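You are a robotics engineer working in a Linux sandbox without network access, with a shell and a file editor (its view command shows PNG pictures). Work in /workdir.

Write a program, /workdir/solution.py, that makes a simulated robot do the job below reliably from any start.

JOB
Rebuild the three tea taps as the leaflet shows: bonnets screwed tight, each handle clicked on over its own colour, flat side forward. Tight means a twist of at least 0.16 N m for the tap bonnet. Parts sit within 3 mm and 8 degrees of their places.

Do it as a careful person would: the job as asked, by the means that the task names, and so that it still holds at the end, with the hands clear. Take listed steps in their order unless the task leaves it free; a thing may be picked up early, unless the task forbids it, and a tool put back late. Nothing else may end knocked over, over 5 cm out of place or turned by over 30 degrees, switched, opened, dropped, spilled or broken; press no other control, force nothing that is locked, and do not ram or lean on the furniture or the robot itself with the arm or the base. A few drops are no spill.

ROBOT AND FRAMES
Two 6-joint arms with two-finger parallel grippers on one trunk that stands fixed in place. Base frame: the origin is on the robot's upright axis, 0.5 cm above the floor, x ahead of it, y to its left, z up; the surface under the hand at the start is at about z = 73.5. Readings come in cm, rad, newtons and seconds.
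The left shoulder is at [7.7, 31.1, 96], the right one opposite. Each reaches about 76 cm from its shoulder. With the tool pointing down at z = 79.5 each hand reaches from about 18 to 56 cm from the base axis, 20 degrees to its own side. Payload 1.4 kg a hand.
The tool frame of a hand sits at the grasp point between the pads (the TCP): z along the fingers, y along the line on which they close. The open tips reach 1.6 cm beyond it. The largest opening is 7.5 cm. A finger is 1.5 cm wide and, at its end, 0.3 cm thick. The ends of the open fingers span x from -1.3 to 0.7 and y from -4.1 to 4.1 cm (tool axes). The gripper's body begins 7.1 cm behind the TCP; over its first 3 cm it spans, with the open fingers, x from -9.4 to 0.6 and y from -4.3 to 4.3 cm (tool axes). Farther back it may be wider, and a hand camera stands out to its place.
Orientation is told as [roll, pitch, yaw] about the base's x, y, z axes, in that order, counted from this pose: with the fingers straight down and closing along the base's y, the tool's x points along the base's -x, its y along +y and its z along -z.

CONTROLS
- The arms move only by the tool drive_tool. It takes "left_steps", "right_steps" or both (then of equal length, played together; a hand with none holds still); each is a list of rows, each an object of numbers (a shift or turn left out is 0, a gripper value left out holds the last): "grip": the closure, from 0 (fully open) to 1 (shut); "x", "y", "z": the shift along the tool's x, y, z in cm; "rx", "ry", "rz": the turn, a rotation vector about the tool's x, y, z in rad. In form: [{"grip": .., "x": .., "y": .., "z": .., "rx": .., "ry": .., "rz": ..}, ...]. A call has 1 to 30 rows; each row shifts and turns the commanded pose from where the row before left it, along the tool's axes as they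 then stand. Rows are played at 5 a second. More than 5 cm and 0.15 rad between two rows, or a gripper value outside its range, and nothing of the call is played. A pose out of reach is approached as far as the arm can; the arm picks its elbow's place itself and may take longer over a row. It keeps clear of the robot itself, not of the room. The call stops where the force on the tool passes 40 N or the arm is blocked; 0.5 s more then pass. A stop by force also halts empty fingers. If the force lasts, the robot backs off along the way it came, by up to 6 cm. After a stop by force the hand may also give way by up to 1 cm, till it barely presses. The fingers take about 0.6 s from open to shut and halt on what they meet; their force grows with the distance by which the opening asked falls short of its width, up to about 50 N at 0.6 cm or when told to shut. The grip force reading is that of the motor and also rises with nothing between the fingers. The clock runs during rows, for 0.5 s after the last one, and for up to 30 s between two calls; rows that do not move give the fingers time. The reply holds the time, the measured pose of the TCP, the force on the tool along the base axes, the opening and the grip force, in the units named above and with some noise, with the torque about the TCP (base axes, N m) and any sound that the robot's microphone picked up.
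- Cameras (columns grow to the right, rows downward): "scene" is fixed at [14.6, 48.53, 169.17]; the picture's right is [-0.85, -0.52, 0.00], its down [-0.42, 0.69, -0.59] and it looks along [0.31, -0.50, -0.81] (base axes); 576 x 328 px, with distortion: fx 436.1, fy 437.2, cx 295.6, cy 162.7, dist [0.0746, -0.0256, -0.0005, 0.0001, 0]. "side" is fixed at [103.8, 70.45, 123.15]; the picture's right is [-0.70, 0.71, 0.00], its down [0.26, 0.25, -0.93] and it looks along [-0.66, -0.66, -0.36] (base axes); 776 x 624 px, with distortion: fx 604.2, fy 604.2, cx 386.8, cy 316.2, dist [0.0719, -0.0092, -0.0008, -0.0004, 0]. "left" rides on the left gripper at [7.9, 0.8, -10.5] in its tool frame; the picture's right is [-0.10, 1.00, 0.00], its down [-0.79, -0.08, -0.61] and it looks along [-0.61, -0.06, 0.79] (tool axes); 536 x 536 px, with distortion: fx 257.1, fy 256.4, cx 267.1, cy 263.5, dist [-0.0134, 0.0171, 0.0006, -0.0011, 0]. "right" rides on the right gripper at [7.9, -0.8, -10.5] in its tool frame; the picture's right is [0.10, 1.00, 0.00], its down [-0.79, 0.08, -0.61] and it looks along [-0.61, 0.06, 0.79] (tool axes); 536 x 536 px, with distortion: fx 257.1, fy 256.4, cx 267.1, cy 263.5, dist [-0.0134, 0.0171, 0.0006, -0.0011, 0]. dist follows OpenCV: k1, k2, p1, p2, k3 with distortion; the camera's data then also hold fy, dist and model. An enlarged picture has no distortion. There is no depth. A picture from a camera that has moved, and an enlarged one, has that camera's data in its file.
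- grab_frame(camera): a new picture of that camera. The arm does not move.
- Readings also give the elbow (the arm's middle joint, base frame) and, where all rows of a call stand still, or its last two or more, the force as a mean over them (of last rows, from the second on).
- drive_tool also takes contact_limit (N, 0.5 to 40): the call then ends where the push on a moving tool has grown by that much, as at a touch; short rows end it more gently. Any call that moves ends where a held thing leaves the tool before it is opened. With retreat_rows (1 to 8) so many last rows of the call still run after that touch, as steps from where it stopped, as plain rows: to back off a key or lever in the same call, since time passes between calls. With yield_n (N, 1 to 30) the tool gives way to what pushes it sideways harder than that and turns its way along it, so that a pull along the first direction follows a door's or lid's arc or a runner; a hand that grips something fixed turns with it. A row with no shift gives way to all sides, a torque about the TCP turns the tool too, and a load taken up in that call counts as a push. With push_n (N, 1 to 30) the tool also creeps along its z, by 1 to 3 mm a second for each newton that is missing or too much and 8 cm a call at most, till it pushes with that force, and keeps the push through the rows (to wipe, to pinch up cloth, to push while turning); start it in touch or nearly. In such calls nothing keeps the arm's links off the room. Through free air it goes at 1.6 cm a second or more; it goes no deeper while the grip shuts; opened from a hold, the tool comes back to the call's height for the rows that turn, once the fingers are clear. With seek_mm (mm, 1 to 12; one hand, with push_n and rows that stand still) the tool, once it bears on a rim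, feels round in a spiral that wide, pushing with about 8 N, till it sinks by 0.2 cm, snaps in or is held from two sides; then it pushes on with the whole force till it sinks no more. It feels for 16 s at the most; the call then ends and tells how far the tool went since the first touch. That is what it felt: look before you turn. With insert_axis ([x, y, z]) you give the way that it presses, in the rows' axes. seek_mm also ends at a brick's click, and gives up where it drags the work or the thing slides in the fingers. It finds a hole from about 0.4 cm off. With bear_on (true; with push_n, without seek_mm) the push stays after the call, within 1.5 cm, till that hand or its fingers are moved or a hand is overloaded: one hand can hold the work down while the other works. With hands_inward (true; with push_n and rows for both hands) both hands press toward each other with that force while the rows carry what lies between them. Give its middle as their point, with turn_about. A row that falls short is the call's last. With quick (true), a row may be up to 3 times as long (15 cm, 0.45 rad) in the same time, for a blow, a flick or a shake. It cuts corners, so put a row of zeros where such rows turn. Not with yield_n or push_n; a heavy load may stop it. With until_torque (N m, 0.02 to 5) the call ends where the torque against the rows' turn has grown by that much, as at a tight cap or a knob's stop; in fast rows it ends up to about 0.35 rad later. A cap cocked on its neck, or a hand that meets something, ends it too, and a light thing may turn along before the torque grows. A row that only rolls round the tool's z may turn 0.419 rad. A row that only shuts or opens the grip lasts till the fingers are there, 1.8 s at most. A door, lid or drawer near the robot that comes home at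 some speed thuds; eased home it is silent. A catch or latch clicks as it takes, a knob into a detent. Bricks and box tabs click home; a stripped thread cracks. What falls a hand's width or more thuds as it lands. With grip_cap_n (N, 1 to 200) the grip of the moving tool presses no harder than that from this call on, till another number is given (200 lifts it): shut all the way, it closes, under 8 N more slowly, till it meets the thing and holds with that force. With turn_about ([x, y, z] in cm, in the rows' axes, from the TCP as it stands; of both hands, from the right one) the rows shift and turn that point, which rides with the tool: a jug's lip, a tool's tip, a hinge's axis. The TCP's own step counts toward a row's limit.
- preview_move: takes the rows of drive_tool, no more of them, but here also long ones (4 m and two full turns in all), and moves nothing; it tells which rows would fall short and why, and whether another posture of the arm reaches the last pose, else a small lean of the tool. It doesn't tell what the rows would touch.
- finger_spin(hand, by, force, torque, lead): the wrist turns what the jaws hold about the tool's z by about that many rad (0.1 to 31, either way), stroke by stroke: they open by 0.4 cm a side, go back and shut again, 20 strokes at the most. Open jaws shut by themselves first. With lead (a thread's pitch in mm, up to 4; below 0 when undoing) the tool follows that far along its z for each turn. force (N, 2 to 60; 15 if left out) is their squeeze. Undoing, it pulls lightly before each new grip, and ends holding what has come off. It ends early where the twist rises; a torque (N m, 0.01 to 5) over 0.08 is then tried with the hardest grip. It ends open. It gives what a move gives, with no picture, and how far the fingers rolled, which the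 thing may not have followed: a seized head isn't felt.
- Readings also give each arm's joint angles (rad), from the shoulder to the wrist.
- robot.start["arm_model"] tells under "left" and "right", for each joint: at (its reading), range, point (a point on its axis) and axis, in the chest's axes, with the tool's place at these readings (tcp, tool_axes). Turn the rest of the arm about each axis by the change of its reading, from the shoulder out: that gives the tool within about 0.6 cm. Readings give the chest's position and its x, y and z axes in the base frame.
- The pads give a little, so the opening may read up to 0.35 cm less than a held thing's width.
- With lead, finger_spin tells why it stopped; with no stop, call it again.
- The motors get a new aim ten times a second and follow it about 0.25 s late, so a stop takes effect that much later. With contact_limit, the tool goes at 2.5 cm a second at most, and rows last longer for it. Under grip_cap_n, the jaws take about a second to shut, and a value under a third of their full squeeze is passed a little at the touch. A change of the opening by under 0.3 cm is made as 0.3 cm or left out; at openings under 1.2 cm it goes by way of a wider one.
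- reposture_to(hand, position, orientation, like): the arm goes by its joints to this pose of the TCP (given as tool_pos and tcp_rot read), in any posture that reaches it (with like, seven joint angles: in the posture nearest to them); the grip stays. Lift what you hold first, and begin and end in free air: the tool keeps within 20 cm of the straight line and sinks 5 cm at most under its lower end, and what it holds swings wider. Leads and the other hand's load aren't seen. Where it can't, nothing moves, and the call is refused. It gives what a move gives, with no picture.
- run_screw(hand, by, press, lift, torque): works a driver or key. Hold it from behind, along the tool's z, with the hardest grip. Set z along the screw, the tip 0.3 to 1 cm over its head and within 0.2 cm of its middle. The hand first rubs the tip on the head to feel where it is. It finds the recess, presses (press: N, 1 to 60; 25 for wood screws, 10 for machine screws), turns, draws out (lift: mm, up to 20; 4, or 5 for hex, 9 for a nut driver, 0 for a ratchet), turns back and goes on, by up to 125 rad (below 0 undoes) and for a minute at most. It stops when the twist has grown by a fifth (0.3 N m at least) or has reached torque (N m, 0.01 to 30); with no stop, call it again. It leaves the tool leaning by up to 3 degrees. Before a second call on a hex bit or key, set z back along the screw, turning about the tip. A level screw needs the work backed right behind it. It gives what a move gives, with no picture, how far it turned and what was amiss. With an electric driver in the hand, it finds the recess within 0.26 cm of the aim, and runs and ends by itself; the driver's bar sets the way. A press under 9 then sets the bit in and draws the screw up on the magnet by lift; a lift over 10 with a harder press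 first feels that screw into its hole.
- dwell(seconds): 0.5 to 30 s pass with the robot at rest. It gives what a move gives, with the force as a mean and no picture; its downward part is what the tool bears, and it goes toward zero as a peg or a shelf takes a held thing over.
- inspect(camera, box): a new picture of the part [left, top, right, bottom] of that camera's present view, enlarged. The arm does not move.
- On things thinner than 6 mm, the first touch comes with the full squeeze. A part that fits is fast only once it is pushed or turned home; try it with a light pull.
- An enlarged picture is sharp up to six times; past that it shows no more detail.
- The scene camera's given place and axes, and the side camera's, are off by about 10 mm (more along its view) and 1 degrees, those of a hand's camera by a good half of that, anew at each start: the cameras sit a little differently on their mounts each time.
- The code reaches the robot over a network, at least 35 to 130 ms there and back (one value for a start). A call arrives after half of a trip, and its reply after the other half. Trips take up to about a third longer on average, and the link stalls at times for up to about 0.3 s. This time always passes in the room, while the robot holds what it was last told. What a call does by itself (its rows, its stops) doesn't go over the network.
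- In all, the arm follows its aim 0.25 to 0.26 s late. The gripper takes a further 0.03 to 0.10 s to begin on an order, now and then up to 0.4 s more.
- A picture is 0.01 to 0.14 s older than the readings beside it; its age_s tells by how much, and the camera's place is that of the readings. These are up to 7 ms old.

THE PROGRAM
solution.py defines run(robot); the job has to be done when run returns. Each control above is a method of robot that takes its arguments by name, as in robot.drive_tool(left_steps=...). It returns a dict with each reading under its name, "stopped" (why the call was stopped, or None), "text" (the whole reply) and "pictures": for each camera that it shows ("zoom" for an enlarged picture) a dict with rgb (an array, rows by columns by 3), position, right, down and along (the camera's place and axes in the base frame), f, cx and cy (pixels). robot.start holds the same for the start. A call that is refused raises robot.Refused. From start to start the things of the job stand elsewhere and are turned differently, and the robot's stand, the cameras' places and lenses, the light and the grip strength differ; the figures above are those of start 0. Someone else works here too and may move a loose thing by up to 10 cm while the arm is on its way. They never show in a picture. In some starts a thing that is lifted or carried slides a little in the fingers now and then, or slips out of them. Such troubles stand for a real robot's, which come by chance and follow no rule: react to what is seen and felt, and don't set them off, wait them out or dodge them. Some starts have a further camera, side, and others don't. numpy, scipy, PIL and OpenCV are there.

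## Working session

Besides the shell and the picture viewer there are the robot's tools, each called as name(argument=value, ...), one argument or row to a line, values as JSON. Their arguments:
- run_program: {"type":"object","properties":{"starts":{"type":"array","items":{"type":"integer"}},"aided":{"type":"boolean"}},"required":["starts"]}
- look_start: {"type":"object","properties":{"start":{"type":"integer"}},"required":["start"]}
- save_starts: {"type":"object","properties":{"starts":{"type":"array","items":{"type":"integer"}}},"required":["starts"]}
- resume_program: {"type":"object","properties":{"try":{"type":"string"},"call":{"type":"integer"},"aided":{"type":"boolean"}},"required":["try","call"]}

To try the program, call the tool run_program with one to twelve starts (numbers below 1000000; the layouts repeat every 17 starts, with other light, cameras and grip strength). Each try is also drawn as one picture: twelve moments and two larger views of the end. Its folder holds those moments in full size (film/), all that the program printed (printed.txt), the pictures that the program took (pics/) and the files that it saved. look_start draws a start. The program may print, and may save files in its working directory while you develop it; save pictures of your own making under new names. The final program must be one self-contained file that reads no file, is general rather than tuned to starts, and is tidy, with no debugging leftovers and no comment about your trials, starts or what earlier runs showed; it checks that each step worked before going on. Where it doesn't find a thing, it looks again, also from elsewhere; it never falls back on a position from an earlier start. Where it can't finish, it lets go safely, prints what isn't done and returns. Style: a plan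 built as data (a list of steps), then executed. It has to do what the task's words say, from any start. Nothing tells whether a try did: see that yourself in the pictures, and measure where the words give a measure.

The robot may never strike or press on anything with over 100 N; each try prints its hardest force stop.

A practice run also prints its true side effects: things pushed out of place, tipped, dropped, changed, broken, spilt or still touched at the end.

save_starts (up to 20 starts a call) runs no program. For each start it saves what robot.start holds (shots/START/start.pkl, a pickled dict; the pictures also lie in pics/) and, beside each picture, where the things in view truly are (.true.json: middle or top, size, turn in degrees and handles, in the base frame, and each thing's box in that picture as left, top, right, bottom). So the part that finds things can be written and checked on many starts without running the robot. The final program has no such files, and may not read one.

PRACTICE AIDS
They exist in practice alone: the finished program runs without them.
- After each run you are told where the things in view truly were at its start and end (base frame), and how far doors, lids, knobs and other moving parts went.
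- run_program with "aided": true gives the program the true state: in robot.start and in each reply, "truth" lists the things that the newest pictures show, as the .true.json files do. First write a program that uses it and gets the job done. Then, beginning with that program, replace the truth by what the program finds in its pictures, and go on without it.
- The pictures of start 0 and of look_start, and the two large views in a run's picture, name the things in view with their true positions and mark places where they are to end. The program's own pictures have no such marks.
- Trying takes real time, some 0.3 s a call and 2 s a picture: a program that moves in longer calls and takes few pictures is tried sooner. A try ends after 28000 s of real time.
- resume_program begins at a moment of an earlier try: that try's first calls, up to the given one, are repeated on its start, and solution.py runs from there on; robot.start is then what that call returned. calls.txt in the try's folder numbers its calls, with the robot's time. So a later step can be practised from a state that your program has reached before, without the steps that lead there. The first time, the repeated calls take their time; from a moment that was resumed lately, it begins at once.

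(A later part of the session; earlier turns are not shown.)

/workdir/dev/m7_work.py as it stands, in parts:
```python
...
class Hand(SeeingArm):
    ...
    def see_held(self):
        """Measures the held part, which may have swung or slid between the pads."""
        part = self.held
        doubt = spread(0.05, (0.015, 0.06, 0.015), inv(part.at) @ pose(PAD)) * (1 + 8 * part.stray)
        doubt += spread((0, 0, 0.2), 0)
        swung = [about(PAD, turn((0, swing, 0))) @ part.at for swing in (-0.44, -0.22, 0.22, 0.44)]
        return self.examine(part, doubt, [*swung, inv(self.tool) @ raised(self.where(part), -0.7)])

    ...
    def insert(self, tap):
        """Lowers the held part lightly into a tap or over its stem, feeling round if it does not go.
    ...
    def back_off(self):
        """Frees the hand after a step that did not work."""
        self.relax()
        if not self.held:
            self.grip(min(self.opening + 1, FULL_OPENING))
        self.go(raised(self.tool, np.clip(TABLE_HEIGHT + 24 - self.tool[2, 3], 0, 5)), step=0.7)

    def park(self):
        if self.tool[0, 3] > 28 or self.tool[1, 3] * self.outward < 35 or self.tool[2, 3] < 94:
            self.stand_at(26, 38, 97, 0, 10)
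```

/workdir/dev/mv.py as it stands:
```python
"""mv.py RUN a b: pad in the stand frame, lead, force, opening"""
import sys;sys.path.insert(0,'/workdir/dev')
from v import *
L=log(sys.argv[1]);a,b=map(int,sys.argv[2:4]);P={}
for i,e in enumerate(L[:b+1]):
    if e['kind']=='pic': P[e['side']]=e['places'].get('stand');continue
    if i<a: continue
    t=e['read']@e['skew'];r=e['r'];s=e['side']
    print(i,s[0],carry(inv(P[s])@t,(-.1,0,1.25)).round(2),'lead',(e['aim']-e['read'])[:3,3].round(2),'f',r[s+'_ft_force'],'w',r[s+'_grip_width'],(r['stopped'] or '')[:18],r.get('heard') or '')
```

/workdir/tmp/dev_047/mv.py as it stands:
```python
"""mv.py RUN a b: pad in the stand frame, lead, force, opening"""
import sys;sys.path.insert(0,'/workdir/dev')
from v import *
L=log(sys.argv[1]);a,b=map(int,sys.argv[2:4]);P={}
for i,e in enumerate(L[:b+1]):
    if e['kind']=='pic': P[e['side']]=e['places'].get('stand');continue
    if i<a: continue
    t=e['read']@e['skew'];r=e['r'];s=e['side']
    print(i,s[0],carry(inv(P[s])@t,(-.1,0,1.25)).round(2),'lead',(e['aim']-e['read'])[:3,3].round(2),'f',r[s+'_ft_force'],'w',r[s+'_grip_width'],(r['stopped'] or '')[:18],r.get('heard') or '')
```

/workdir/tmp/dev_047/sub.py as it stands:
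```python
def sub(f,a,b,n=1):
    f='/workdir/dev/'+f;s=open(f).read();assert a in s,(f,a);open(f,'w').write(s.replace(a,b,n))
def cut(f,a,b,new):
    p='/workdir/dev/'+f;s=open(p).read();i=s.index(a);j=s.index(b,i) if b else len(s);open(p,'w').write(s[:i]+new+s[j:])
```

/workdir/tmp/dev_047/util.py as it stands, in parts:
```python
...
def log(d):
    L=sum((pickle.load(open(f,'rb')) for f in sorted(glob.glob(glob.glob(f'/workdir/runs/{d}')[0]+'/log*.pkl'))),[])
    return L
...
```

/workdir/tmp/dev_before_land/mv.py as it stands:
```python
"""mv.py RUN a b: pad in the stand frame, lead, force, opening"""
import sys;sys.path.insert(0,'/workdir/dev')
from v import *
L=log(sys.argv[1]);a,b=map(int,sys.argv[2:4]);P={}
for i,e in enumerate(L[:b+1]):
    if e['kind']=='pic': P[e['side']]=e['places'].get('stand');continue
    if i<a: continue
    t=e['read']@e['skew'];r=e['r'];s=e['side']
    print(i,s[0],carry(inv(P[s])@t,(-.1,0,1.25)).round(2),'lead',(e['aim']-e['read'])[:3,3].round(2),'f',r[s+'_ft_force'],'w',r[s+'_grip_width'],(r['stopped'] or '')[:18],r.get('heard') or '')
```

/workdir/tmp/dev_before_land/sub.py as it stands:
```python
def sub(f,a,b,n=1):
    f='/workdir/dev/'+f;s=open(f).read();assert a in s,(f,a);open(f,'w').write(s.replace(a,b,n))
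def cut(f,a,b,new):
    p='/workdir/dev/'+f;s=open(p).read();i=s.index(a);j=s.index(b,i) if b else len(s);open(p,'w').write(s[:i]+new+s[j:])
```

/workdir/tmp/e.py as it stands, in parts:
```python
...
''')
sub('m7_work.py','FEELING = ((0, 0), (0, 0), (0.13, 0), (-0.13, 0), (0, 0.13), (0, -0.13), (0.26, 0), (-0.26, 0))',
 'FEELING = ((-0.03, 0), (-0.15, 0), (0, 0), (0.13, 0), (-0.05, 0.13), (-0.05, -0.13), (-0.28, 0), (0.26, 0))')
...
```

run_program(
  starts=[384,385,386,387,388,389,390,391,392,393,394,395],
  aided=true,
)

```text
start 384: the program ran to its end; ended at 1610 s after 1442 calls; force stops 0; side effects: none; picture: runs/052_start384/film.png
truly, at the start (base frame, cm): rubber seat plug middle [52.2, 29.7, 76.6], turned -102.0 degrees; white stem middle [58.0, 28.5, 77.2], turned -102.0 degrees; steel spring middle [63.9, 27.3, 76.6], turned -102.0 degrees; rubber seat plug middle [51.1, 24.3, 76.6], turned -102.0 degrees; white stem middle [56.9, 23.1, 77.2], turned -102.0 degrees; steel spring middle [62.8, 21.9, 76.6], turned -102.0 degrees; rubber seat plug middle [50.0, 18.9, 76.6], turned -102.0 degrees; white stem middle [55.8, 17.7, 77.2], turned -102.0 degrees; steel spring middle [61.7, 16.6, 76.6], turned -102.0 degrees; tap bonnet middle [42.5, -26.3, 76.7], turned -115.0 degrees; red tap handle middle [48.7, -35.4, 78.4], turned -115.0 degrees; tap bonnet middle [40.1, -31.3, 76.7], turned -115.0 degrees; yellow tap handle middle [46.4, -40.3, 78.4], turned -115.0 degrees; tap bonnet middle [37.8, -36.3, 76.7], turned -115.0 degrees; green tap handle middle [51.1, -30.4, 78.4], turned -115.0 degrees; blue peg board middle [44.6, -33.5, 75.3], turned -115.0 degrees
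truly, at the end (base frame, cm): rubber seat plug middle [50.5, -13.2, 82.4], turned -140.0 degrees; white stem middle [50.5, -13.2, 85.0], turned -151.0 degrees; steel spring middle [50.5, -13.2, 84.7], turned -154.0 degrees; rubber seat plug middle [50.9, -3.6, 82.4], turned -133.0 degrees; white stem middle [50.9, -3.6, 85.0], turned -122.0 degrees; steel spring middle [50.9, -3.7, 84.7], turned -130.0 degrees; rubber seat plug middle [51.3, 5.9, 82.4], turned -123.0 degrees; white stem middle [51.4, 5.9, 85.0], turned -124.0 degrees; steel spring middle [51.3, 5.8, 84.7], turned -122.0 degrees; tap bonnet middle [51.3, 5.9, 84.7], turned -109.0 degrees; red tap handle middle [51.3, 5.9, 89.4], turned -92.0 degrees; tap bonnet middle [50.9, -3.6, 84.7], turned -104.0 degrees; yellow tap handle middle [50.9, -3.6, 89.4], turned -93.0 degrees; tap bonnet middle [50.5, -13.1, 84.7], turned -92.0 degrees; green tap handle middle [50.5, -13.1, 89.4], turned -93.0 degrees; blue peg board middle [44.6, -33.5, 75.3], turned -115.0 degrees

start 385: the program ran to its end; ended at 1707 s after 1456 calls; force stops 0; side effects: none; picture: runs/052_start385/film.png
truly, at the start (base frame, cm): rubber seat plug middle [54.9, 26.5, 76.5], turned -97.0 degrees; white stem middle [60.9, 25.8, 77.1], turned -97.0 degrees; steel spring middle [66.9, 25.1, 76.5], turned -97.0 degrees; rubber seat plug middle [54.3, 21.0, 76.5], turned -97.0 degrees; white stem middle [60.3, 20.3, 77.1], turned -97.0 degrees; steel spring middle [66.2, 19.6, 76.5], turned -97.0 degrees; rubber seat plug middle [53.7, 15.6, 76.5], turned -97.0 degrees; white stem middle [59.6, 14.9, 77.1], turned -97.0 degrees; steel spring middle [65.6, 14.2, 76.5], turned -97.0 degrees; tap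 bonnet middle [41.5, -29.1, 76.6], turned -113.0 degrees; red tap handle middle [48.1, -37.9, 78.3], turned -113.0 degrees; tap bonnet middle [39.4, -34.2, 76.6], turned -113.0 degrees; yellow tap handle middle [46.0, -42.9, 78.3], turned -113.0 degrees; tap bonnet middle [37.2, -39.2, 76.6], turned -113.0 degrees; green tap handle middle [50.3, -32.8, 78.3], turned -113.0 degrees; blue peg board middle [44.0, -36.1, 75.2], turned -113.0 degrees
truly, at the end (base frame, cm): rubber seat plug middle [50.3, -6.2, 82.3], turned -134.0 degrees; white stem middle [49.6, -15.7, 84.9], turned -142.0 degrees; rubber seat plug middle [51.1, 3.3, 82.3], turned -117.0 degrees; white stem middle [50.3, -6.2, 85.0], turned -130.0 degrees; steel spring middle [50.3, -6.3, 84.6], turned -132.0 degrees; rubber seat plug middle [49.6, -15.7, 82.3], turned -100.0 degrees; white stem middle [51.0, 3.3, 84.9], turned -113.0 degrees; steel spring middle [50.9, 3.2, 84.6], turned -122.0 degrees; tap bonnet middle [51.0, 3.3, 84.6], turned -102.0 degrees; red tap handle middle [51.0, 3.3, 89.4], turned -94.0 degrees; tap bonnet middle [50.3, -6.2, 84.6], turned -93.0 degrees; yellow tap handle middle [50.3, -6.2, 89.4], turned -94.0 degrees; tap bonnet middle [49.6, -15.7, 84.6], turned -89.0 degrees; green tap handle middle [49.6, -15.7, 89.4], turned -94.0 degrees; blue peg board middle [43.9, -36.1, 75.2], turned -113.0 degrees; kitchen roll middle [63.4, 43.0, 85.8], turned -94.0 degrees

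start 386: the program ran to its end; ended at 1827 s after 1662 calls; force stops 0; side effects: none; picture: runs/052_start386/film.png
truly, at the start (base frame, cm): rubber seat plug middle [53.2, 30.0, 76.1], turned -73.0 degrees; white stem middle [58.9, 31.8, 76.7], turned -73.0 degrees; steel spring middle [64.6, 33.6, 76.1], turned -73.0 degrees; rubber seat plug middle [54.9, 24.8, 76.1], turned -73.0 degrees; white stem middle [60.6, 26.6, 76.7], turned -73.0 degrees; steel spring middle [66.3, 28.4, 76.1], turned -73.0 degrees; rubber seat plug middle [56.5, 19.5, 76.1], turned -73.0 degrees; white stem middle [62.2, 21.3, 76.7], turned -73.0 degrees; steel spring middle [67.9, 23.1, 76.1], turned -73.0 degrees; tap bonnet middle [37.6, -25.7, 76.2], turned -89.0 degrees; red tap handle middle [47.2, -31.0, 77.9], turned -89.0 degrees; tap bonnet middle [37.7, -31.2, 76.2], turned -89.0 degrees; yellow tap handle middle [47.3, -36.5, 77.9], turned -89.0 degrees; tap bonnet middle [37.8, -36.7, 76.2], turned -89.0 degrees; green tap handle middle [47.1, -25.5, 77.9], turned -89.0 degrees; kitchen roll middle [58.8, 47.5, 85.4], turned -89.0 degrees
truly, at the end (base frame, cm): rubber seat plug middle [50.5, -2.8, 81.9], turned -100.0 degrees; white stem middle [50.5, -2.7, 84.5], turned -133.0 degrees; steel spring middle [50.4, -2.8, 84.2], turned -118.0 degrees; rubber seat plug middle [50.7, -12.2, 81.9], turned -108.0 degrees; white stem middle [50.7, -12.2, 84.5], turned -129.0 degrees; steel spring middle [50.7, -12.2, 84.2], turned 138.0 degrees; white stem middle [50.3, 6.8, 84.5], turned -87.0 degrees; tap bonnet middle [50.3, 6.8, 84.2], turned -53.0 degrees; red tap handle middle [50.3, 6.8, 89.0], turned -88.0 degrees; tap bonnet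 middle [50.5, -2.7, 84.2], turned -87.0 degrees; yellow tap handle middle [50.5, -2.7, 89.0], turned -89.0 degrees; tap bonnet middle [50.7, -12.2, 84.2], turned -57.0 degrees; green tap handle middle [50.7, -12.2, 89.0], turned -89.0 degrees; blue peg board middle [42.6, -31.1, 74.8], turned -89.0 degrees; kitchen roll middle [58.8, 47.5, 85.4], turned -89.0 degrees; blue drain board middle [60.5, 26.6, 74.5], turned -73.0 degrees

start 387: the program ran to its end; ended at 1757 s after 1568 calls; force stops 0; side effects: none; picture: runs/052_start387/film.png
truly, at the start (base frame, cm): rubber seat plug middle [47.9, 24.7, 76.6], turned -61.0 degrees; white stem middle [53.2, 27.6, 77.3], turned -61.0 degrees; steel spring middle [58.4, 30.6, 76.6], turned -61.0 degrees; rubber seat plug middle [50.6, 19.9, 76.6], turned -61.0 degrees; white stem middle [55.8, 22.8, 77.3], turned -61.0 degrees; steel spring middle [61.1, 25.8, 76.6], turned -61.0 degrees; rubber seat plug middle [53.3, 15.1, 76.6], turned -61.0 degrees; white stem middle [58.5, 18.0, 77.3], turned -61.0 degrees; steel spring middle [63.8, 21.0, 76.6], turned -61.0 degrees; tap bonnet middle [52.0, -22.4, 76.7], turned -89.0 degrees; red tap handle middle [61.7, -27.7, 78.4], turned -89.0 degrees; tap bonnet middle [52.2, -27.9, 76.7], turned -89.0 degrees; yellow tap handle middle [61.8, -33.2, 78.4], turned -89.0 degrees; tap bonnet middle [52.3, -33.4, 76.7], turned -89.0 degrees; green tap handle middle [61.5, -22.2, 78.4], turned -89.0 degrees; kitchen roll middle [62.3, 45.3, 85.9], turned -91.0 degrees
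truly, at the end (base frame, cm): rubber seat plug middle [52.1, 5.0, 82.4], turned -74.0 degrees; white stem middle [51.9, -4.5, 85.1], turned -102.0 degrees; steel spring middle [51.8, -14.1, 84.7], turned -111.0 degrees; rubber seat plug middle [51.9, -4.5, 82.4], turned -82.0 degrees; white stem middle [51.7, -14.1, 85.1], turned -103.0 degrees; steel spring middle [51.9, -4.5, 84.7], turned -122.0 degrees; rubber seat plug middle [51.8, -14.0, 82.4], turned -91.0 degrees; white stem middle [52.1, 5.0, 85.1], turned -84.0 degrees; steel spring middle [52.1, 5.0, 84.7], turned -108.0 degrees; tap bonnet middle [51.8, -14.0, 84.8], turned -71.0 degrees; red tap handle middle [52.1, 5.0, 89.5], turned -91.0 degrees; tap bonnet middle [52.1, 5.0, 84.8], turned -39.0 degrees; yellow tap handle middle [51.9, -4.5, 89.5], turned -91.0 degrees; tap bonnet middle [51.9, -4.5, 84.7], turned -50.0 degrees; green tap handle middle [51.8, -14.0, 89.5], turned -91.0 degrees; kitchen roll middle [62.3, 45.3, 85.9], turned -91.0 degrees

start 388: the program ran to its end; ended at 1815 s after 1558 calls; force stops 0; side effects: none; picture: runs/052_start388/film.png
truly, at the start (base frame, cm): rubber seat plug middle [40.7, 32.8, 76.7], turned -47.0 degrees; white stem middle [45.1, 36.9, 77.3], turned -47.0 degrees; steel spring middle [49.5, 41.0, 76.7], turned -47.0 degrees; rubber seat plug middle [44.4, 28.8, 76.7], turned -47.0 degrees; white stem middle [48.8, 32.9, 77.3], turned -47.0 degrees; steel spring middle [53.2, 36.9, 76.7], turned -47.0 degrees; rubber seat plug middle [48.2, 24.7, 76.7], turned -47.0 degrees; white stem middle [52.6, 28.8, 77.3], turned -47.0 degrees; steel spring middle [57.0, 32.9, 76.7], turned -47.0 degrees; tap bonnet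 middle [50.2, -17.7, 76.8], turned -100.0 degrees; red tap handle middle [58.7, -24.7, 78.5], turned -100.0 degrees; tap bonnet middle [49.3, -23.1, 76.8], turned -100.0 degrees; yellow tap handle middle [57.8, -30.1, 78.5], turned -100.0 degrees; tap bonnet middle [48.4, -28.5, 76.8], turned -100.0 degrees; green tap handle middle [59.6, -19.3, 78.5], turned -100.0 degrees; kitchen roll middle [55.6, 54.0, 86.0], turned -84.0 degrees
truly, at the end (base frame, cm): rubber seat plug middle [50.5, 12.7, 82.5], turned -74.0 degrees; white stem middle [50.5, 12.7, 85.1], turned -84.0 degrees; steel spring middle [50.6, 12.7, 84.8], turned -114.0 degrees; rubber seat plug middle [51.5, 3.3, 82.5], turned -75.0 degrees; white stem middle [51.5, 3.2, 85.1], turned -86.0 degrees; steel spring middle [52.5, -6.2, 84.8], turned -115.0 degrees; rubber seat plug middle [52.5, -6.2, 82.5], turned -72.0 degrees; white stem middle [52.5, -6.2, 85.1], turned -99.0 degrees; steel spring middle [51.4, 3.2, 84.8], turned -123.0 degrees; tap bonnet middle [50.5, 12.7, 84.8], turned -84.0 degrees; red tap handle middle [50.5, 12.7, 89.6], turned -84.0 degrees; tap bonnet middle [52.5, -6.2, 84.8], turned -83.0 degrees; yellow tap handle middle [51.5, 3.3, 89.6], turned -85.0 degrees; tap bonnet middle [51.5, 3.3, 84.8], turned -98.0 degrees; green tap handle middle [52.5, -6.2, 89.6], turned -84.0 degrees; blue drain board middle [48.8, 32.9, 75.1], turned -47.0 degrees

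start 389: the program ran to its end; ended at 1770 s after 1604 calls; force stops 0; side effects: none; picture: runs/052_start389/film.png
truly, at the start (base frame, cm): rubber seat plug middle [50.6, 37.0, 75.9], turned -117.0 degrees; white stem middle [55.9, 34.3, 76.5], turned -117.0 degrees; steel spring middle [61.3, 31.5, 75.9], turned -117.0 degrees; rubber seat plug middle [48.1, 32.1, 75.9], turned -117.0 degrees; white stem middle [53.4, 29.4, 76.5], turned -117.0 degrees; steel spring middle [58.7, 26.6, 75.9], turned -117.0 degrees; rubber seat plug middle [45.5, 27.2, 75.9], turned -117.0 degrees; white stem middle [50.9, 24.5, 76.5], turned -117.0 degrees; steel spring middle [56.2, 21.7, 75.9], turned -117.0 degrees; tap bonnet middle [55.4, -23.4, 76.0], turned -93.0 degrees; red tap handle middle [64.7, -29.3, 77.7], turned -93.0 degrees; tap bonnet middle [55.2, -28.9, 76.0], turned -93.0 degrees; yellow tap handle middle [64.5, -34.8, 77.7], turned -93.0 degrees; tap bonnet middle [55.0, -34.4, 76.0], turned -93.0 degrees; green tap handle middle [64.9, -23.8, 77.7], turned -93.0 degrees; kitchen roll middle [56.6, 49.9, 85.2], turned -86.0 degrees
truly, at the end (base frame, cm): rubber seat plug middle [50.8, -10.0, 81.7], turned -161.0 degrees; white stem middle [49.7, 8.9, 84.3], turned -169.0 degrees; steel spring middle [49.7, 9.0, 84.0], turned -117.0 degrees; rubber seat plug middle [50.3, -0.6, 81.7], turned -155.0 degrees; white stem middle [50.9, -10.1, 84.3], turned -172.0 degrees; steel spring middle [50.8, -10.1, 84.0], turned -154.0 degrees; rubber seat plug middle [49.7, 8.9, 81.7], turned -136.0 degrees; white stem middle [50.3, -0.6, 84.3], turned -144.0 degrees; steel spring middle [50.3, -0.6, 84.0], turned -145.0 degrees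; tap bonnet middle [50.8, -10.0, 84.0], turned -77.0 degrees; red tap handle middle [49.7, 8.9, 88.7], turned -86.0 degrees; tap bonnet middle [49.7, 8.9, 84.0], turned -45.0 degrees; yellow tap handle middle [50.3, -0.6, 88.7], turned -87.0 degrees; tap bonnet middle [50.3, -0.6, 84.0], turned -40.0 degrees; green tap handle middle [50.8, -10.0, 88.7], turned -87.0 degrees; kitchen roll middle [56.6, 49.9, 85.2], turned -86.0 degrees

start 390: the program ran to its end; ended at 1814 s after 1759 calls; force stops 0; side effects: none; picture: runs/052_start390/film.png
truly, at the start (base frame, cm): rubber seat plug middle [49.3, 36.0, 77.1], turned -99.0 degrees; white stem middle [55.2, 35.1, 77.8], turned -99.0 degrees; steel spring middle [61.1, 34.2, 77.1], turned -99.0 degrees; rubber seat plug middle [48.4, 30.6, 77.1], turned -99.0 degrees; white stem middle [54.4, 29.7, 77.8], turned -99.0 degrees; steel spring middle [60.3, 28.8, 77.1], turned -99.0 degrees; rubber seat plug middle [47.6, 25.1, 77.1], turned -99.0 degrees; white stem middle [53.5, 24.2, 77.8], turned -99.0 degrees; steel spring middle [59.5, 23.3, 77.1], turned -99.0 degrees; tap bonnet middle [46.0, -23.0, 77.2], turned -83.0 degrees; red tap handle middle [56.1, -27.3, 78.9], turned -83.0 degrees; tap bonnet middle [46.7, -28.5, 77.2], turned -83.0 degrees; yellow tap handle middle [56.8, -32.8, 78.9], turned -83.0 degrees; tap bonnet middle [47.4, -34.0, 77.2], turned -83.0 degrees; green tap handle middle [55.4, -21.9, 78.9], turned -83.0 degrees; kitchen roll middle [58.3, 50.9, 86.4], turned -87.0 degrees
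truly, at the end (base frame, cm): rubber seat plug middle [52.1, -9.1, 82.9], turned -166.0 degrees; white stem middle [51.0, 10.0, 85.6], turned -128.0 degrees; steel spring middle [51.0, 10.0, 85.2], turned -105.0 degrees; rubber seat plug middle [51.6, 0.5, 82.9], turned -138.0 degrees; white stem middle [52.2, -9.1, 85.6], turned -151.0 degrees; steel spring middle [52.1, -9.1, 85.2], turned -146.0 degrees; rubber seat plug middle [51.1, 9.9, 82.9], turned -117.0 degrees; white stem middle [51.6, 0.4, 85.6], turned -128.0 degrees; steel spring middle [51.6, 0.5, 85.3], turned -116.0 degrees; tap bonnet middle [52.1, -9.0, 85.3], turned -73.0 degrees; red tap handle middle [51.1, 9.9, 90.0], turned -87.0 degrees; tap bonnet middle [51.6, 0.5, 85.3], turned -87.0 degrees; yellow tap handle middle [51.6, 0.5, 90.0], turned -87.0 degrees; tap bonnet middle [51.1, 9.9, 85.3], turned -54.0 degrees; green tap handle middle [52.1, -9.0, 90.0], turned -87.0 degrees; blue peg board middle [51.6, -27.9, 75.8], turned -83.0 degrees

start 391: the program ran to its end; ended at 1647 s after 1561 calls; force stops 0; side effects: none; picture: runs/052_start391/film.png
truly, at the start (base frame, cm): rubber seat plug middle [45.0, 25.1, 76.2], turned -89.0 degrees; white stem middle [51.0, 25.2, 76.8], turned -89.0 degrees; steel spring middle [57.0, 25.2, 76.2], turned -89.0 degrees; rubber seat plug middle [45.1, 19.6, 76.2], turned -89.0 degrees; white stem middle [51.1, 19.7, 76.8], turned -89.0 degrees; steel spring middle [57.1, 19.7, 76.2], turned -89.0 degrees; rubber seat plug middle [45.1, 14.1, 76.2], turned -89.0 degrees; white stem middle [51.1, 14.2, 76.8], turned -89.0 degrees; steel spring middle [57.1, 14.2, 76.2], turned -89.0 degrees; tap bonnet middle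 [50.8, -27.1, 76.3], turned -61.0 degrees; red tap handle middle [61.7, -27.3, 78.0], turned -61.0 degrees; tap bonnet middle [53.4, -31.9, 76.3], turned -61.0 degrees; yellow tap handle middle [64.4, -32.1, 78.0], turned -61.0 degrees; tap bonnet middle [56.0, -36.7, 76.3], turned -61.0 degrees; green tap handle middle [59.1, -22.5, 78.0], turned -61.0 degrees; kitchen roll middle [60.6, 46.2, 85.5], turned -91.0 degrees
truly, at the end (base frame, cm): rubber seat plug middle [50.3, -3.7, 82.0], turned -118.0 degrees; white stem middle [50.1, -13.1, 84.6], turned -131.0 degrees; steel spring middle [50.1, -13.1, 84.3], turned -130.0 degrees; rubber seat plug middle [50.5, 5.8, 82.0], turned -100.0 degrees; white stem middle [50.3, -3.6, 84.6], turned -106.0 degrees; steel spring middle [50.2, -3.7, 84.3], turned -116.0 degrees; rubber seat plug middle [50.1, -13.2, 82.0], turned -123.0 degrees; white stem middle [50.4, 5.8, 84.6], turned -98.0 degrees; steel spring middle [50.5, 5.9, 84.3], turned -111.0 degrees; tap bonnet middle [50.4, 5.8, 84.3], turned -24.0 degrees; red tap handle middle [50.4, 5.8, 89.0], turned -91.0 degrees; tap bonnet middle [50.3, -3.7, 84.3], turned -27.0 degrees; yellow tap handle middle [50.3, -3.7, 89.0], turned -91.0 degrees; tap bonnet middle [50.1, -13.2, 84.3], turned -71.0 degrees; green tap handle middle [50.1, -13.2, 89.0], turned -92.0 degrees; kitchen roll middle [60.6, 46.2, 85.5], turned -91.0 degrees

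start 392: the program ran to its end; ended at 1999 s after 1749 calls; force stops 0; side effects: none; picture: runs/052_start392/film.png
truly, at the start (base frame, cm): rubber seat plug middle [46.1, 24.6, 75.3], turned -95.0 degrees; white stem middle [52.1, 24.1, 75.9], turned -95.0 degrees; steel spring middle [58.0, 23.5, 75.3], turned -95.0 degrees; rubber seat plug middle [45.6, 19.2, 75.3], turned -95.0 degrees; white stem middle [51.5, 18.6, 75.9], turned -95.0 degrees; steel spring middle [57.5, 18.0, 75.3], turned -95.0 degrees; rubber seat plug middle [45.0, 13.7, 75.3], turned -95.0 degrees; white stem middle [51.0, 13.1, 75.9], turned -95.0 degrees; steel spring middle [57.0, 12.6, 75.3], turned -95.0 degrees; tap bonnet middle [39.4, -31.0, 75.4], turned -115.0 degrees; red tap handle middle [45.7, -40.0, 77.1], turned -115.0 degrees; tap bonnet middle [37.1, -36.0, 75.4], turned -115.0 degrees; yellow tap handle middle [43.3, -45.0, 77.1], turned -115.0 degrees; tap bonnet middle [34.7, -41.0, 75.4], turned -115.0 degrees; green tap handle middle [48.0, -35.0, 77.1], turned -115.0 degrees; blue peg board middle [41.6, -38.1, 74.0], turned -115.0 degrees
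truly, at the end (base frame, cm): rubber seat plug middle [50.9, -8.4, 81.1], turned -125.0 degrees; white stem middle [50.8, -8.5, 83.7], turned -139.0 degrees; steel spring middle [49.6, -17.9, 83.4], turned -127.0 degrees; rubber seat plug middle [52.0, 0.9, 81.1], turned -100.0 degrees; white stem middle [52.0, 1.0, 83.7], turned -157.0 degrees; steel spring middle [50.8, -8.5, 83.4], turned -128.0 degrees; rubber seat plug middle [49.7, -17.9, 81.1], turned -135.0 degrees; white stem middle [49.7, -17.9, 83.7], turned -119.0 degrees; steel spring middle [51.9, 0.9, 83.4], turned -124.0 degrees; tap bonnet middle [52.0, 1.0, 83.4], turned -22.0 degrees; red tap handle middle [52.0, 1.0, 88.1], turned -97.0 degrees; tap bonnet middle [50.8, -8.5, 83.4], turned -26.0 degrees; yellow tap handle middle [50.8, -8.5, 88.1], turned -97.0 degrees; tap bonnet middle [49.7, -17.9, 83.4], turned -77.0 degrees; green tap handle middle [49.7, -17.9, 88.1], turned -97.0 degrees; blue peg board middle [41.6, -38.1, 74.0], turned -115.0 degrees

start 393: the program ran to its end; ended at 1698 s after 1506 calls; force stops 0; side effects: none; picture: runs/052_start393/film.png
truly, at the start (base frame, cm): rubber seat plug middle [45.9, 28.8, 75.9], turned -92.0 degrees; white stem middle [51.9, 28.6, 76.5], turned -92.0 degrees; steel spring middle [57.9, 28.5, 75.9], turned -92.0 degrees; rubber seat plug middle [45.7, 23.3, 75.9], turned -92.0 degrees; white stem middle [51.7, 23.1, 76.5], turned -92.0 degrees; steel spring middle [57.7, 23.0, 75.9], turned -92.0 degrees; rubber seat plug middle [45.6, 17.8, 75.9], turned -92.0 degrees; white stem middle [51.6, 17.6, 76.5], turned -92.0 degrees; steel spring middle [57.6, 17.5, 75.9], turned -92.0 degrees; tap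 bonnet middle [54.0, -26.2, 76.0], turned -103.0 degrees; red tap handle middle [62.0, -33.7, 77.7], turned -103.0 degrees; tap bonnet middle [52.7, -31.6, 76.0], turned -103.0 degrees; yellow tap handle middle [60.7, -39.1, 77.7], turned -103.0 degrees; tap bonnet middle [51.5, -37.0, 76.0], turned -103.0 degrees; green tap handle middle [63.2, -28.4, 77.7], turned -103.0 degrees; kitchen roll middle [62.7, 43.0, 85.2], turned -93.0 degrees
truly, at the end (base frame, cm): rubber seat plug middle [50.8, -6.5, 81.7], turned -135.0 degrees; white stem middle [50.8, -6.4, 84.3], turned -132.0 degrees; steel spring middle [50.3, -15.9, 84.0], turned -142.0 degrees; rubber seat plug middle [51.3, 3.0, 81.7], turned -119.0 degrees; white stem middle [51.3, 3.0, 84.3], turned -113.0 degrees; steel spring middle [50.7, -6.4, 84.0], turned -121.0 degrees; rubber seat plug middle [50.4, -16.0, 81.7], turned -133.0 degrees; white stem middle [50.4, -16.0, 84.3], turned -122.0 degrees; steel spring middle [51.3, 3.1, 84.0], turned -112.0 degrees; tap bonnet middle [50.8, -6.5, 84.0], turned -78.0 degrees; red tap handle middle [51.3, 3.0, 88.7], turned -93.0 degrees; tap bonnet middle [51.3, 3.0, 84.0], turned -49.0 degrees; yellow tap handle middle [50.8, -6.5, 88.7], turned -93.0 degrees; tap bonnet middle [50.4, -15.9, 84.0], turned -74.0 degrees; green tap handle middle [50.4, -15.9, 88.7], turned -93.0 degrees; blue drain board middle [51.7, 23.1, 74.3], turned -92.0 degrees

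start 394: the program ran to its end; ended at 1906 s after 1661 calls; force stops 0; side effects: none; picture: runs/052_start394/film.png
truly, at the start (base frame, cm): rubber seat plug middle [42.5, 34.6, 76.4], turned -90.0 degrees; white stem middle [48.5, 34.7, 77.0], turned -90.0 degrees; steel spring middle [54.5, 34.7, 76.4], turned -90.0 degrees; rubber seat plug middle [42.5, 29.1, 76.4], turned -90.0 degrees; white stem middle [48.5, 29.2, 77.0], turned -90.0 degrees; steel spring middle [54.5, 29.2, 76.4], turned -90.0 degrees; rubber seat plug middle [42.5, 23.6, 76.4], turned -90.0 degrees; white stem middle [48.5, 23.7, 77.0], turned -90.0 degrees; steel spring middle [54.5, 23.7, 76.4], turned -90.0 degrees; tap bonnet middle [55.1, -22.3, 76.5], turned -52.0 degrees; red tap handle middle [66.0, -20.8, 78.2], turned -52.0 degrees; tap bonnet middle [58.5, -26.7, 76.5], turned -52.0 degrees; yellow tap handle middle [69.3, -25.1, 78.2], turned -52.0 degrees; tap bonnet middle [61.8, -31.0, 76.5], turned -52.0 degrees; green tap handle middle [62.6, -16.5, 78.2], turned -52.0 degrees; blue drain board middle [48.5, 29.2, 74.8], turned -90.0 degrees
truly, at the end (base frame, cm): rubber seat plug middle [51.3, -5.7, 82.2], turned -161.0 degrees; white stem middle [51.3, -5.8, 84.8], turned -145.0 degrees; steel spring middle [49.0, 13.2, 84.5], turned -102.0 degrees; rubber seat plug middle [50.1, 3.7, 82.2], turned -124.0 degrees; white stem middle [50.1, 3.7, 84.8], turned -123.0 degrees; steel spring middle [51.3, -5.8, 84.5], turned -134.0 degrees; rubber seat plug middle [49.0, 13.1, 82.2], turned -102.0 degrees; white stem middle [49.0, 13.1, 84.8], turned -102.0 degrees; steel spring middle [50.0, 3.7, 84.5], turned -112.0 degrees; tap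 bonnet middle [49.0, 13.1, 84.5], turned 0.0 degrees; red tap handle middle [49.0, 13.1, 89.2], turned -83.0 degrees; tap bonnet middle [50.1, 3.7, 84.5], turned -11.0 degrees; yellow tap handle middle [50.1, 3.7, 89.2], turned -83.0 degrees; tap bonnet middle [51.3, -5.8, 84.5], turned -12.0 degrees; green tap handle middle [51.3, -5.8, 89.2], turned -84.0 degrees; blue drain board middle [48.5, 29.2, 74.8], turned -90.0 degrees

start 395: the program ran to its end; ended at 1723 s after 1514 calls; force stops 0; side effects: none; picture: runs/052_start395/film.png
truly, at the start (base frame, cm): rubber seat plug middle [44.4, 37.3, 75.2], turned -79.0 degrees; white stem middle [50.3, 38.4, 75.8], turned -79.0 degrees; steel spring middle [56.2, 39.6, 75.2], turned -79.0 degrees; rubber seat plug middle [45.5, 31.9, 75.2], turned -79.0 degrees; white stem middle [51.3, 33.0, 75.8], turned -79.0 degrees; steel spring middle [57.2, 34.2, 75.2], turned -79.0 degrees; rubber seat plug middle [46.5, 26.5, 75.2], turned -79.0 degrees; white stem middle [52.4, 27.6, 75.8], turned -79.0 degrees; steel spring middle [58.3, 28.8, 75.2], turned -79.0 degrees; tap bonnet middle [43.3, -18.2, 75.3], turned -71.0 degrees; red tap handle middle [54.0, -20.3, 77.0], turned -71.0 degrees; tap bonnet middle [45.1, -23.4, 75.3], turned -71.0 degrees; yellow tap handle middle [55.9, -25.5, 77.0], turned -71.0 degrees; tap bonnet middle [46.9, -28.6, 75.3], turned -71.0 degrees; green tap handle middle [52.2, -15.1, 77.0], turned -71.0 degrees; kitchen roll middle [54.7, 55.2, 84.5], turned -83.0 degrees
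truly, at the end (base frame, cm): rubber seat plug middle [49.9, 13.9, 81.0], turned -114.0 degrees; white stem middle [49.9, 13.9, 83.6], turned -121.0 degrees; steel spring middle [49.9, 13.9, 83.3], turned -103.0 degrees; rubber seat plug middle [50.9, 4.5, 81.0], turned -112.0 degrees; white stem middle [51.0, 4.5, 83.6], turned -123.0 degrees; steel spring middle [52.1, -5.0, 83.3], turned -133.0 degrees; rubber seat plug middle [52.1, -5.0, 81.0], turned -104.0 degrees; white stem middle [52.1, -5.0, 83.7], turned -127.0 degrees; steel spring middle [51.0, 4.4, 83.3], turned -122.0 degrees; tap bonnet middle [49.9, 13.9, 83.3], turned -34.0 degrees; red tap handle middle [49.9, 13.9, 88.1], turned -83.0 degrees; tap bonnet middle [52.0, -5.0, 83.3], turned -42.0 degrees; yellow tap handle middle [51.0, 4.5, 88.1], turned -84.0 degrees; tap bonnet middle [51.0, 4.5, 83.3], turned 6.0 degrees; green tap handle middle [52.0, -5.0, 88.1], turned -84.0 degrees; blue drain board middle [51.3, 33.0, 73.6], turned -79.0 degrees
```

```bash
cd /workdir; python3 dev/rec.py '052_*' 420; cat > dev/last.py <<'E'
"""last.py RUN: how many of each inner part the truth last showed in the taps"""
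import sys;sys.path.insert(0,'/workdir/dev')
from v import *
for r in sys.argv[1:]:
    L=log(r)
    for n in('plug','spring'):
        for i in range(len(L)-1,0,-1):
            T=[t['centre'] for t in (L[i].get('truth') or L[i].get('r',{}).get('truth') or []) if n in t['name']]
            if len(T)==3: print(r,n,i,'of',len(L),T);break
E
OMP_NUM_THREADS=1 python3 dev/last.py 052_start385 052_start386
```

```text
== 384
== 385
== 386
401 fit spring g: <465 spring has moved fingers> LAY1.8/0/0 r7/23/0.6 <494 spring needs another grip> r7/23/0.6
== 387
110 fit plug r: <115 plug not where> ?plu [1@129 .76 1°] l0/28/0.1 now7.1/5°
== 388
59 fit plug y: <64 plug not where> ?plu [1@78 .82 0°] l1/28/0.2
== 389
24 fit plug g: <31 plug not where> ?plu [1@49 .80 0°] l0/38/0.4
== 390
556 fit spring y: <569 spring slipped out fingers> ?spr [1@583 .56 0°] l8/33/0.3
== 391
== 392
544 fit spring r: <594 spring has moved fingers> LAY1.7/0/0 l8/28/0.8 <627 a part did not stay> ?ste [7@668 .71 96°] r4/73/12. r4/103/4.4 LAY1.2/99/0 r4/73/0.8
== 393
== 394
1129 fit bonnet g: <1147 bonnet slipped out fingers> ?bon [1@1161 .62 0°] r11/28/0.1
== 395
052_start385 plug 1455 of 1456 [[50.3, -6.2, 82.3], [51.1, 3.3, 82.3], [49.6, -15.7, 82.3]]
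052_start385 spring 1455 of 1456 [[49.6, -15.8, 84.6], [50.3, -6.3, 84.6], [50.9, 3.2, 84.6]]
052_start386 plug 1661 of 1662 [[50.5, -2.8, 81.9], [50.7, -12.2, 81.9], [50.3, 6.8, 81.9]]
052_start386 spring 1661 of 1662 [[50.4, -2.8, 84.2], [50.7, -12.2, 84.2], [50.3, 6.7, 84.2]]
```

```bash
cd /workdir; awk '/^STEP/{on=($4>=544&&$4<=596)} on' runs/052_start392/out.txt | grep -v "look\|servo\|REGAIN" | sed 's/  */ /g' | cut -c1-170 | tail -42 | head -36; sed -i 's/if e\[.kind.\]==.pic.: P\[e\[.side.\]\]=e\[.places.\].get(.stand.);continue/if e["kind"]=="pic": P[e["side"]]=e["places"].get("stand",np.eye(4));continue/' dev/mv.py; python3 dev/mv.py 052_start392 588 604 | grep " l "; cat dev/track.py | head; python3 dev/track.py 052_start392 590 606 stem | cut -c1-200
```

```text
 steer 570 0 [0.07 0.06 3.22] [ 2.6 -1.8 0.2] 0 [ 0.13 0.12 -0.14]
 steer 571 0 [ 0.2 -0.02 3.22] [1.5 0. 0.3] 0 [ 0.25 0.38 -0.06]
 steer 572 0 [-0.1 0. 2.53] [ 3. -1.3 0.2] 0 [-0.02 -0.05 0.09]
 steer 573 0 [-0.07 -0.02 2.45] [ 1.5 -1.8 -0.8] 0 [0.06 0.03 0.04]
 steer 574 0 [ 0.02 -0.07 2.36] [ 3.2 -0.9 0.5] 0 [0.19 0.29 0.1 ]
 steer 575 0 [ 0.04 -0.09 2.25] [ 1.5 -2.1 0.1] 0 [0.26 0.37 0.06]
 steer 576 0 [-0.1 0. 1.8] [ 1.4 -0.8 0.1] 0 [0.1 0.14 0.09]
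 steer 577 0 [-0.06 -0.03 1.67] [-0.3 0.7 -0.9] 0 [0.15 0.18 0.05]
 steer 578 0 [ 0.09 -0.12 1.68] [ 2.2 -0.6 1.1] 0 [0.42 0.62 0.05]
 steer 579 0 [ 0.04 -0.08 1.54] [ 1.7 -1.2 -0.2] 0 [0.32 0.48 0.01]
 steer 580 0 [-0.09 0. 1.23] [ 2. -0.8 -0.3] 0 [0.18 0.29 0.05]
 steer 581 0 [-0.02 -0.04 1.12] [-2.8 1.4 -0.9] 0 [0.24 0.39 0.07]
 steer 582 0 [ 0. -0.06 1.13] [0.2 0.5 0.7] 0 [0.33 0.46 0. ]
 steer 583 0 [ 0.08 -0.11 1.13] [1.4 0.5 1.2] 0 [ 0.43 0.62 -0.05]
 steer 584 0 [-0.08 0. 0.7 ] [-3.1 1. -0.1] 0 [0.14 0.25 0.04]
 steer 585 0 [-0.18 0.05 0.35] [-1.6 0.8 -0.1] 0 [-0.08 -0.17 0.12]
 steer 586 0 [-0.17 0.04 0.11] [-1.5 0.4 0.1] 0 [-0.11 -0.21 0.12]
 steer 587 0 [-0.07 -0.03 -0.03] [-3.4 2. -0.3] 0 [-0.14 -0.32 0.04]
 LOWERED 0 0 10.42
 examine 588 spring left 0.42 259 moved [ 0.02 -0.02 -0.01] [0.25 0.05 0.06] alt 0 TRUE [51.9, 1.0, 84.6] tilt 0 yaw -116.0 d [ 0.3 -0.3 -0. ]
 steer 589 0 [-0.03 -0.04 0.84] [-3.4 2. -0.3] 0 [-0.36 -0.27 0.08]
 steer 590 0 [-0.02 -0.04 0.62] [-1.9 0. -0.7] 0 [-0.46 -0.35 0.17]
 steer 591 0 [ 0.26 -0.23 0.46] [1.1 0. 1. ] 0 [0.1 0.52 0.25]
 steer 592 0 [ 0.07 -0.12 0.04] [ 0.1 -1.4 0.4] 0 [-0.12 0.11 0.2 ]
 steer 592 0 [ 0.07 -0.12 0.19] [ 0.1 -1.4 0.4] 0 [-0.12 0.11 0.2 ]
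 steer 593 0 [ 0.72 -0.67 0.79] [-1. -0.5 0.2] 0 [1.42 1.95 0.45]
 ease 0.15 [ 0.72 -0.67 0.94] 2.41 0.20
 examine 594 spring left 0.28 122 moved [-0.13 -0.03 0.47] [14. 17.39 0.33] alt 4 TRUE [52.5, 0.3, 85.4] tilt 17 yaw -126.0 d [ 0.4 -0.3 -0.6]
TROUBLE 594 the spring has moved in the fingers
STEP 12 call 595 fit spring red attempt 1
 examine 600 spring left 0.51 323 moved [ 0.05 -0.04 0.48] [-3.1 -3.94 -0.2 ] alt 0 TRUE [52.3, 0.6, 89.9] tilt 17 yaw -125.0 d [ 0.3 -0.4 0. ]
 LAY 1.79 0 0
 lower 603 0 [-0.09 -0.08 1.78] [-1.5 1.4 1.8] 1.77 0
 lower 604 0 [-0.08 -0.11 1.77] [0.3 0. 5. ] 1.77 0
 lower 605 0 [-0.04 -0.17 1.76] [-0.1 0.5 5. ] 1.77 0.20
 lower 606 0 [-0.05 -0.3 1.77] [-1.3 0.3 6.3] 1.77 0.40
590 l [ 0.    9.45 11.74] lead [ 0.29  0.01 -0.36] f [-1.9, 0.0, -0.7] w 1.46  
591 l [ 0.29  9.32 11.58] lead [ 0.05  0.22 -0.45] f [1.1, 0.0, 1.0] w 1.46  
592 l [ 0.1   9.39 11.16] lead [ 0.05  0.28 -0.28] f [0.1, -1.4, 0.4] w 1.46  
593 l [ 0.8   8.96 11.76] lead [-0.6   0.87 -1.04] f [-1.0, -0.5, 0.2] w 1.74  
595 l [ 0.6   9.06 11.78] lead [ 0.22 -0.2   0.14] f [-2.9, 0.6, -1.4] w 1.77  
596 l [ 0.52  9.1  16.48] lead [ 0.13 -0.14  1.31] f [-0.5, 0.8, -1.3] w 1.77  
601 l [ 0.5   9.1  16.44] lead [ 0.15 -0.15  1.34] f [0.4, -0.8, 0.1] w 1.77  
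602 l [-22.4   21.41   1.86] lead [-0.08  0.03 -0.15] f [-0.4, -1.0, 1.8] w 1.77  
603 l [-22.31  21.3    1.57] lead [ 0.35  0.   -0.16] f [-1.5, 1.4, 1.8] w 1.77  
604 l [-22.29  21.27   1.56] lead [-0.16  0.26 -0.69] f [0.3, 0.0, 5.0] w 1.77  
"""track.py RUN first last name... : true places (stand frame of the moving hand) of parts near the pads"""
import sys;sys.path.insert(0,'/workdir/dev')
from v import *
L=log(sys.argv[1]);a,b=int(sys.argv[2]),int(sys.argv[3]);pl={}
for i,e in enumerate(L[:b+1]):
    if e['kind']=='pic' and 'stand' in e['places']: pl[e['side']]=e['places']['stand']
    if i<a or e['kind']=='scene': continue
    T=(e.get('truth') or e.get('r',{}).get('truth') or []);S=inv(pl[e['side']]);pad=carry(e['read']@e['skew'],(-.1,0,1.25))
    s='%d %s pad %s'%(i,e['kind'][0],carry(S,pad).round(2))
    if e['kind']=='move': r=e['r'];s+=' w%.2f F%s t%.1f'%(r[e['side']+'_grip_width'],np.round(r[e['side']+'_ft_force']).astype(int),r['time'])
590 m pad [ 0. 9.45 11.74] w1.46 F[-2 0 -1] t599.7 | ste [51.9 0.9 83.7] 0
591 m pad [ 0.29 9.32 11.58] w1.46 F[1 0 1] t600.6 | ste [52.1 0.8 83.8] 3
592 m pad [ 0.1 9.39 11.16] w1.46 F[ 0 -1 0] t601.3 | ste [52. 0.8 83.7] 0
593 m pad [ 0.8 8.96 11.76] w1.74 F[-1 0 0] t602.1 | ste [52.5 0.3 85.7] 16
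594 p pad [ 0.81 8.97 11.84] | ste [52.5 0.3 85.7] 16
595 m pad [ 0.6 9.06 11.78] w1.77 F[-3 1 -1] t604.1 | ste [52.3 0.5 85.6] 17
596 m pad [ 0.52 9.1 16.48] w1.77 F[ 0 1 -1] t606.5 | ste [52.2 0.6 90.2] 17
597 m pad [-23.52 -30.43 24.12] w2.39 F[0 0 0] t607.2
598 m pad [-23.51 -30.42 24.1 ] w3.38 F[1 0 0] t608.1
599 m pad [-23.54 -30.39 24.61] w3.38 F[ 0 0 -1] t608.9
600 p pad [ 0.52 9.1 16.48] | ste [52.2 0.6 90.2] 17
601 m pad [ 0.5 9.1 16.44] w1.77 F[ 0 -1 0] t613.0 | ste [52.2 0.6 90.2] 17
602 m pad [-22.4 21.41 1.86] w1.77 F[ 0 -1 2] t619.1 | ste [32. 16.6 75.7] 2
603 m pad [-22.31 21.3 1.57] w1.77 F[-2 1 2] t619.8 | ste [32.1 16.5 75.5] 2
604 m pad [-22.29 21.27 1.56] w1.77 F[0 0 5] t620.6 | ste [32.1 16.5 75.5] 2
605 m pad [-22.24 21.22 1.55] w1.77 F[0 0 5] t621.4 | ste [32.1 16.4 75.5] 2
606 m pad [-22.24 21.08 1.56] w1.77 F[-1 0 6] t622.1 | ste [32.2 16.3 75.5] 2
```

```bash
cd /workdir; awk '/^STEP/{on=($4>=401&&$4<=402)} on' runs/052_start386/out.txt | grep -v "look\|servo\|REGAIN\|steer" | sed 's/  */ /g' | cut -c1-170
```

```text
STEP 10 call 401 fit spring green attempt 0
 EASIEST left 7 43 -20 0.67
 examine 407 spring drain board 0.49 308 moved [-0.07 -0. -0.03] [-0.01 -0.02 0.76] alt 0 TRUE [66.3, 28.4, 76.1] tilt 0 yaw -73.0 d [ 0.3 -0. -0.5]
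 closed 414 1.44 [ 0.01 0.01 -0.03]
 examine 419 stem stand 0.78 171 moved [-0.01 -0.02 0.08] [ 0.52 0.26 -0. ] alt 0 TRUE [50.7, -12.3, 84.5] tilt 0 yaw -130.0 d [ 0.5 0.2 -0. ]
 NOW [-0.02 0.02 9.09] 0 -40
 examine 420 spring left 0.48 313 moved [-0.03 0.03 0.08] [-1.76 -0.96 -0.23] alt 0 TRUE [50.3, -12.5, 91.5] tilt 1 yaw -120.0 d [ 0.5 0.2 -0.1]
 examine 436 spring left 0.51 309 moved [-0.01 0.01 0. ] [ 0.05 0.03 -0.17] alt 0 TRUE [50.8, -12.3, 89.1] tilt 2 yaw -119.0 d [0.4 0. 0.1]
 LOWERED 0 0 10.45
 examine 457 spring left 0.44 280 moved [ 0. -0. -0.] [ 0.37 0.53 -0.13] alt 0 TRUE [50.6, -12.2, 85.4] tilt 1 yaw -119.0 d [ 0.4 -0. -0.1]
 ease -0.08 [ 0.13 -0.12 -0.03] 0.58 2.10
 examine 465 spring left 0.35 124 moved [-0.02 0.02 0.31] [7.18 7.76 0.27] alt 3 TRUE [50.8, -12.4, 84.2] tilt 1 yaw -119.0 d [0.4 0. 0.3]
TROUBLE 465 the spring has moved in the fingers
```

```bash
cd /workdir; python3 - <<'E'
import sys;sys.path.insert(0,'dev')
from sub import *
sub('m7_work.py','''        """Frees the hand after a step that did not work."""''','''        """Frees the hand after a step that did not work, and measures what it still holds."""''',1)
sub('m7_work.py','''0, 5)), step=0.7)

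    def park''','''0, 5)), step=0.7)
        if self.held:
            self.see_held()

    def park''',1)
E
python3 dev/build.py dev
```

```text
(no output)
```

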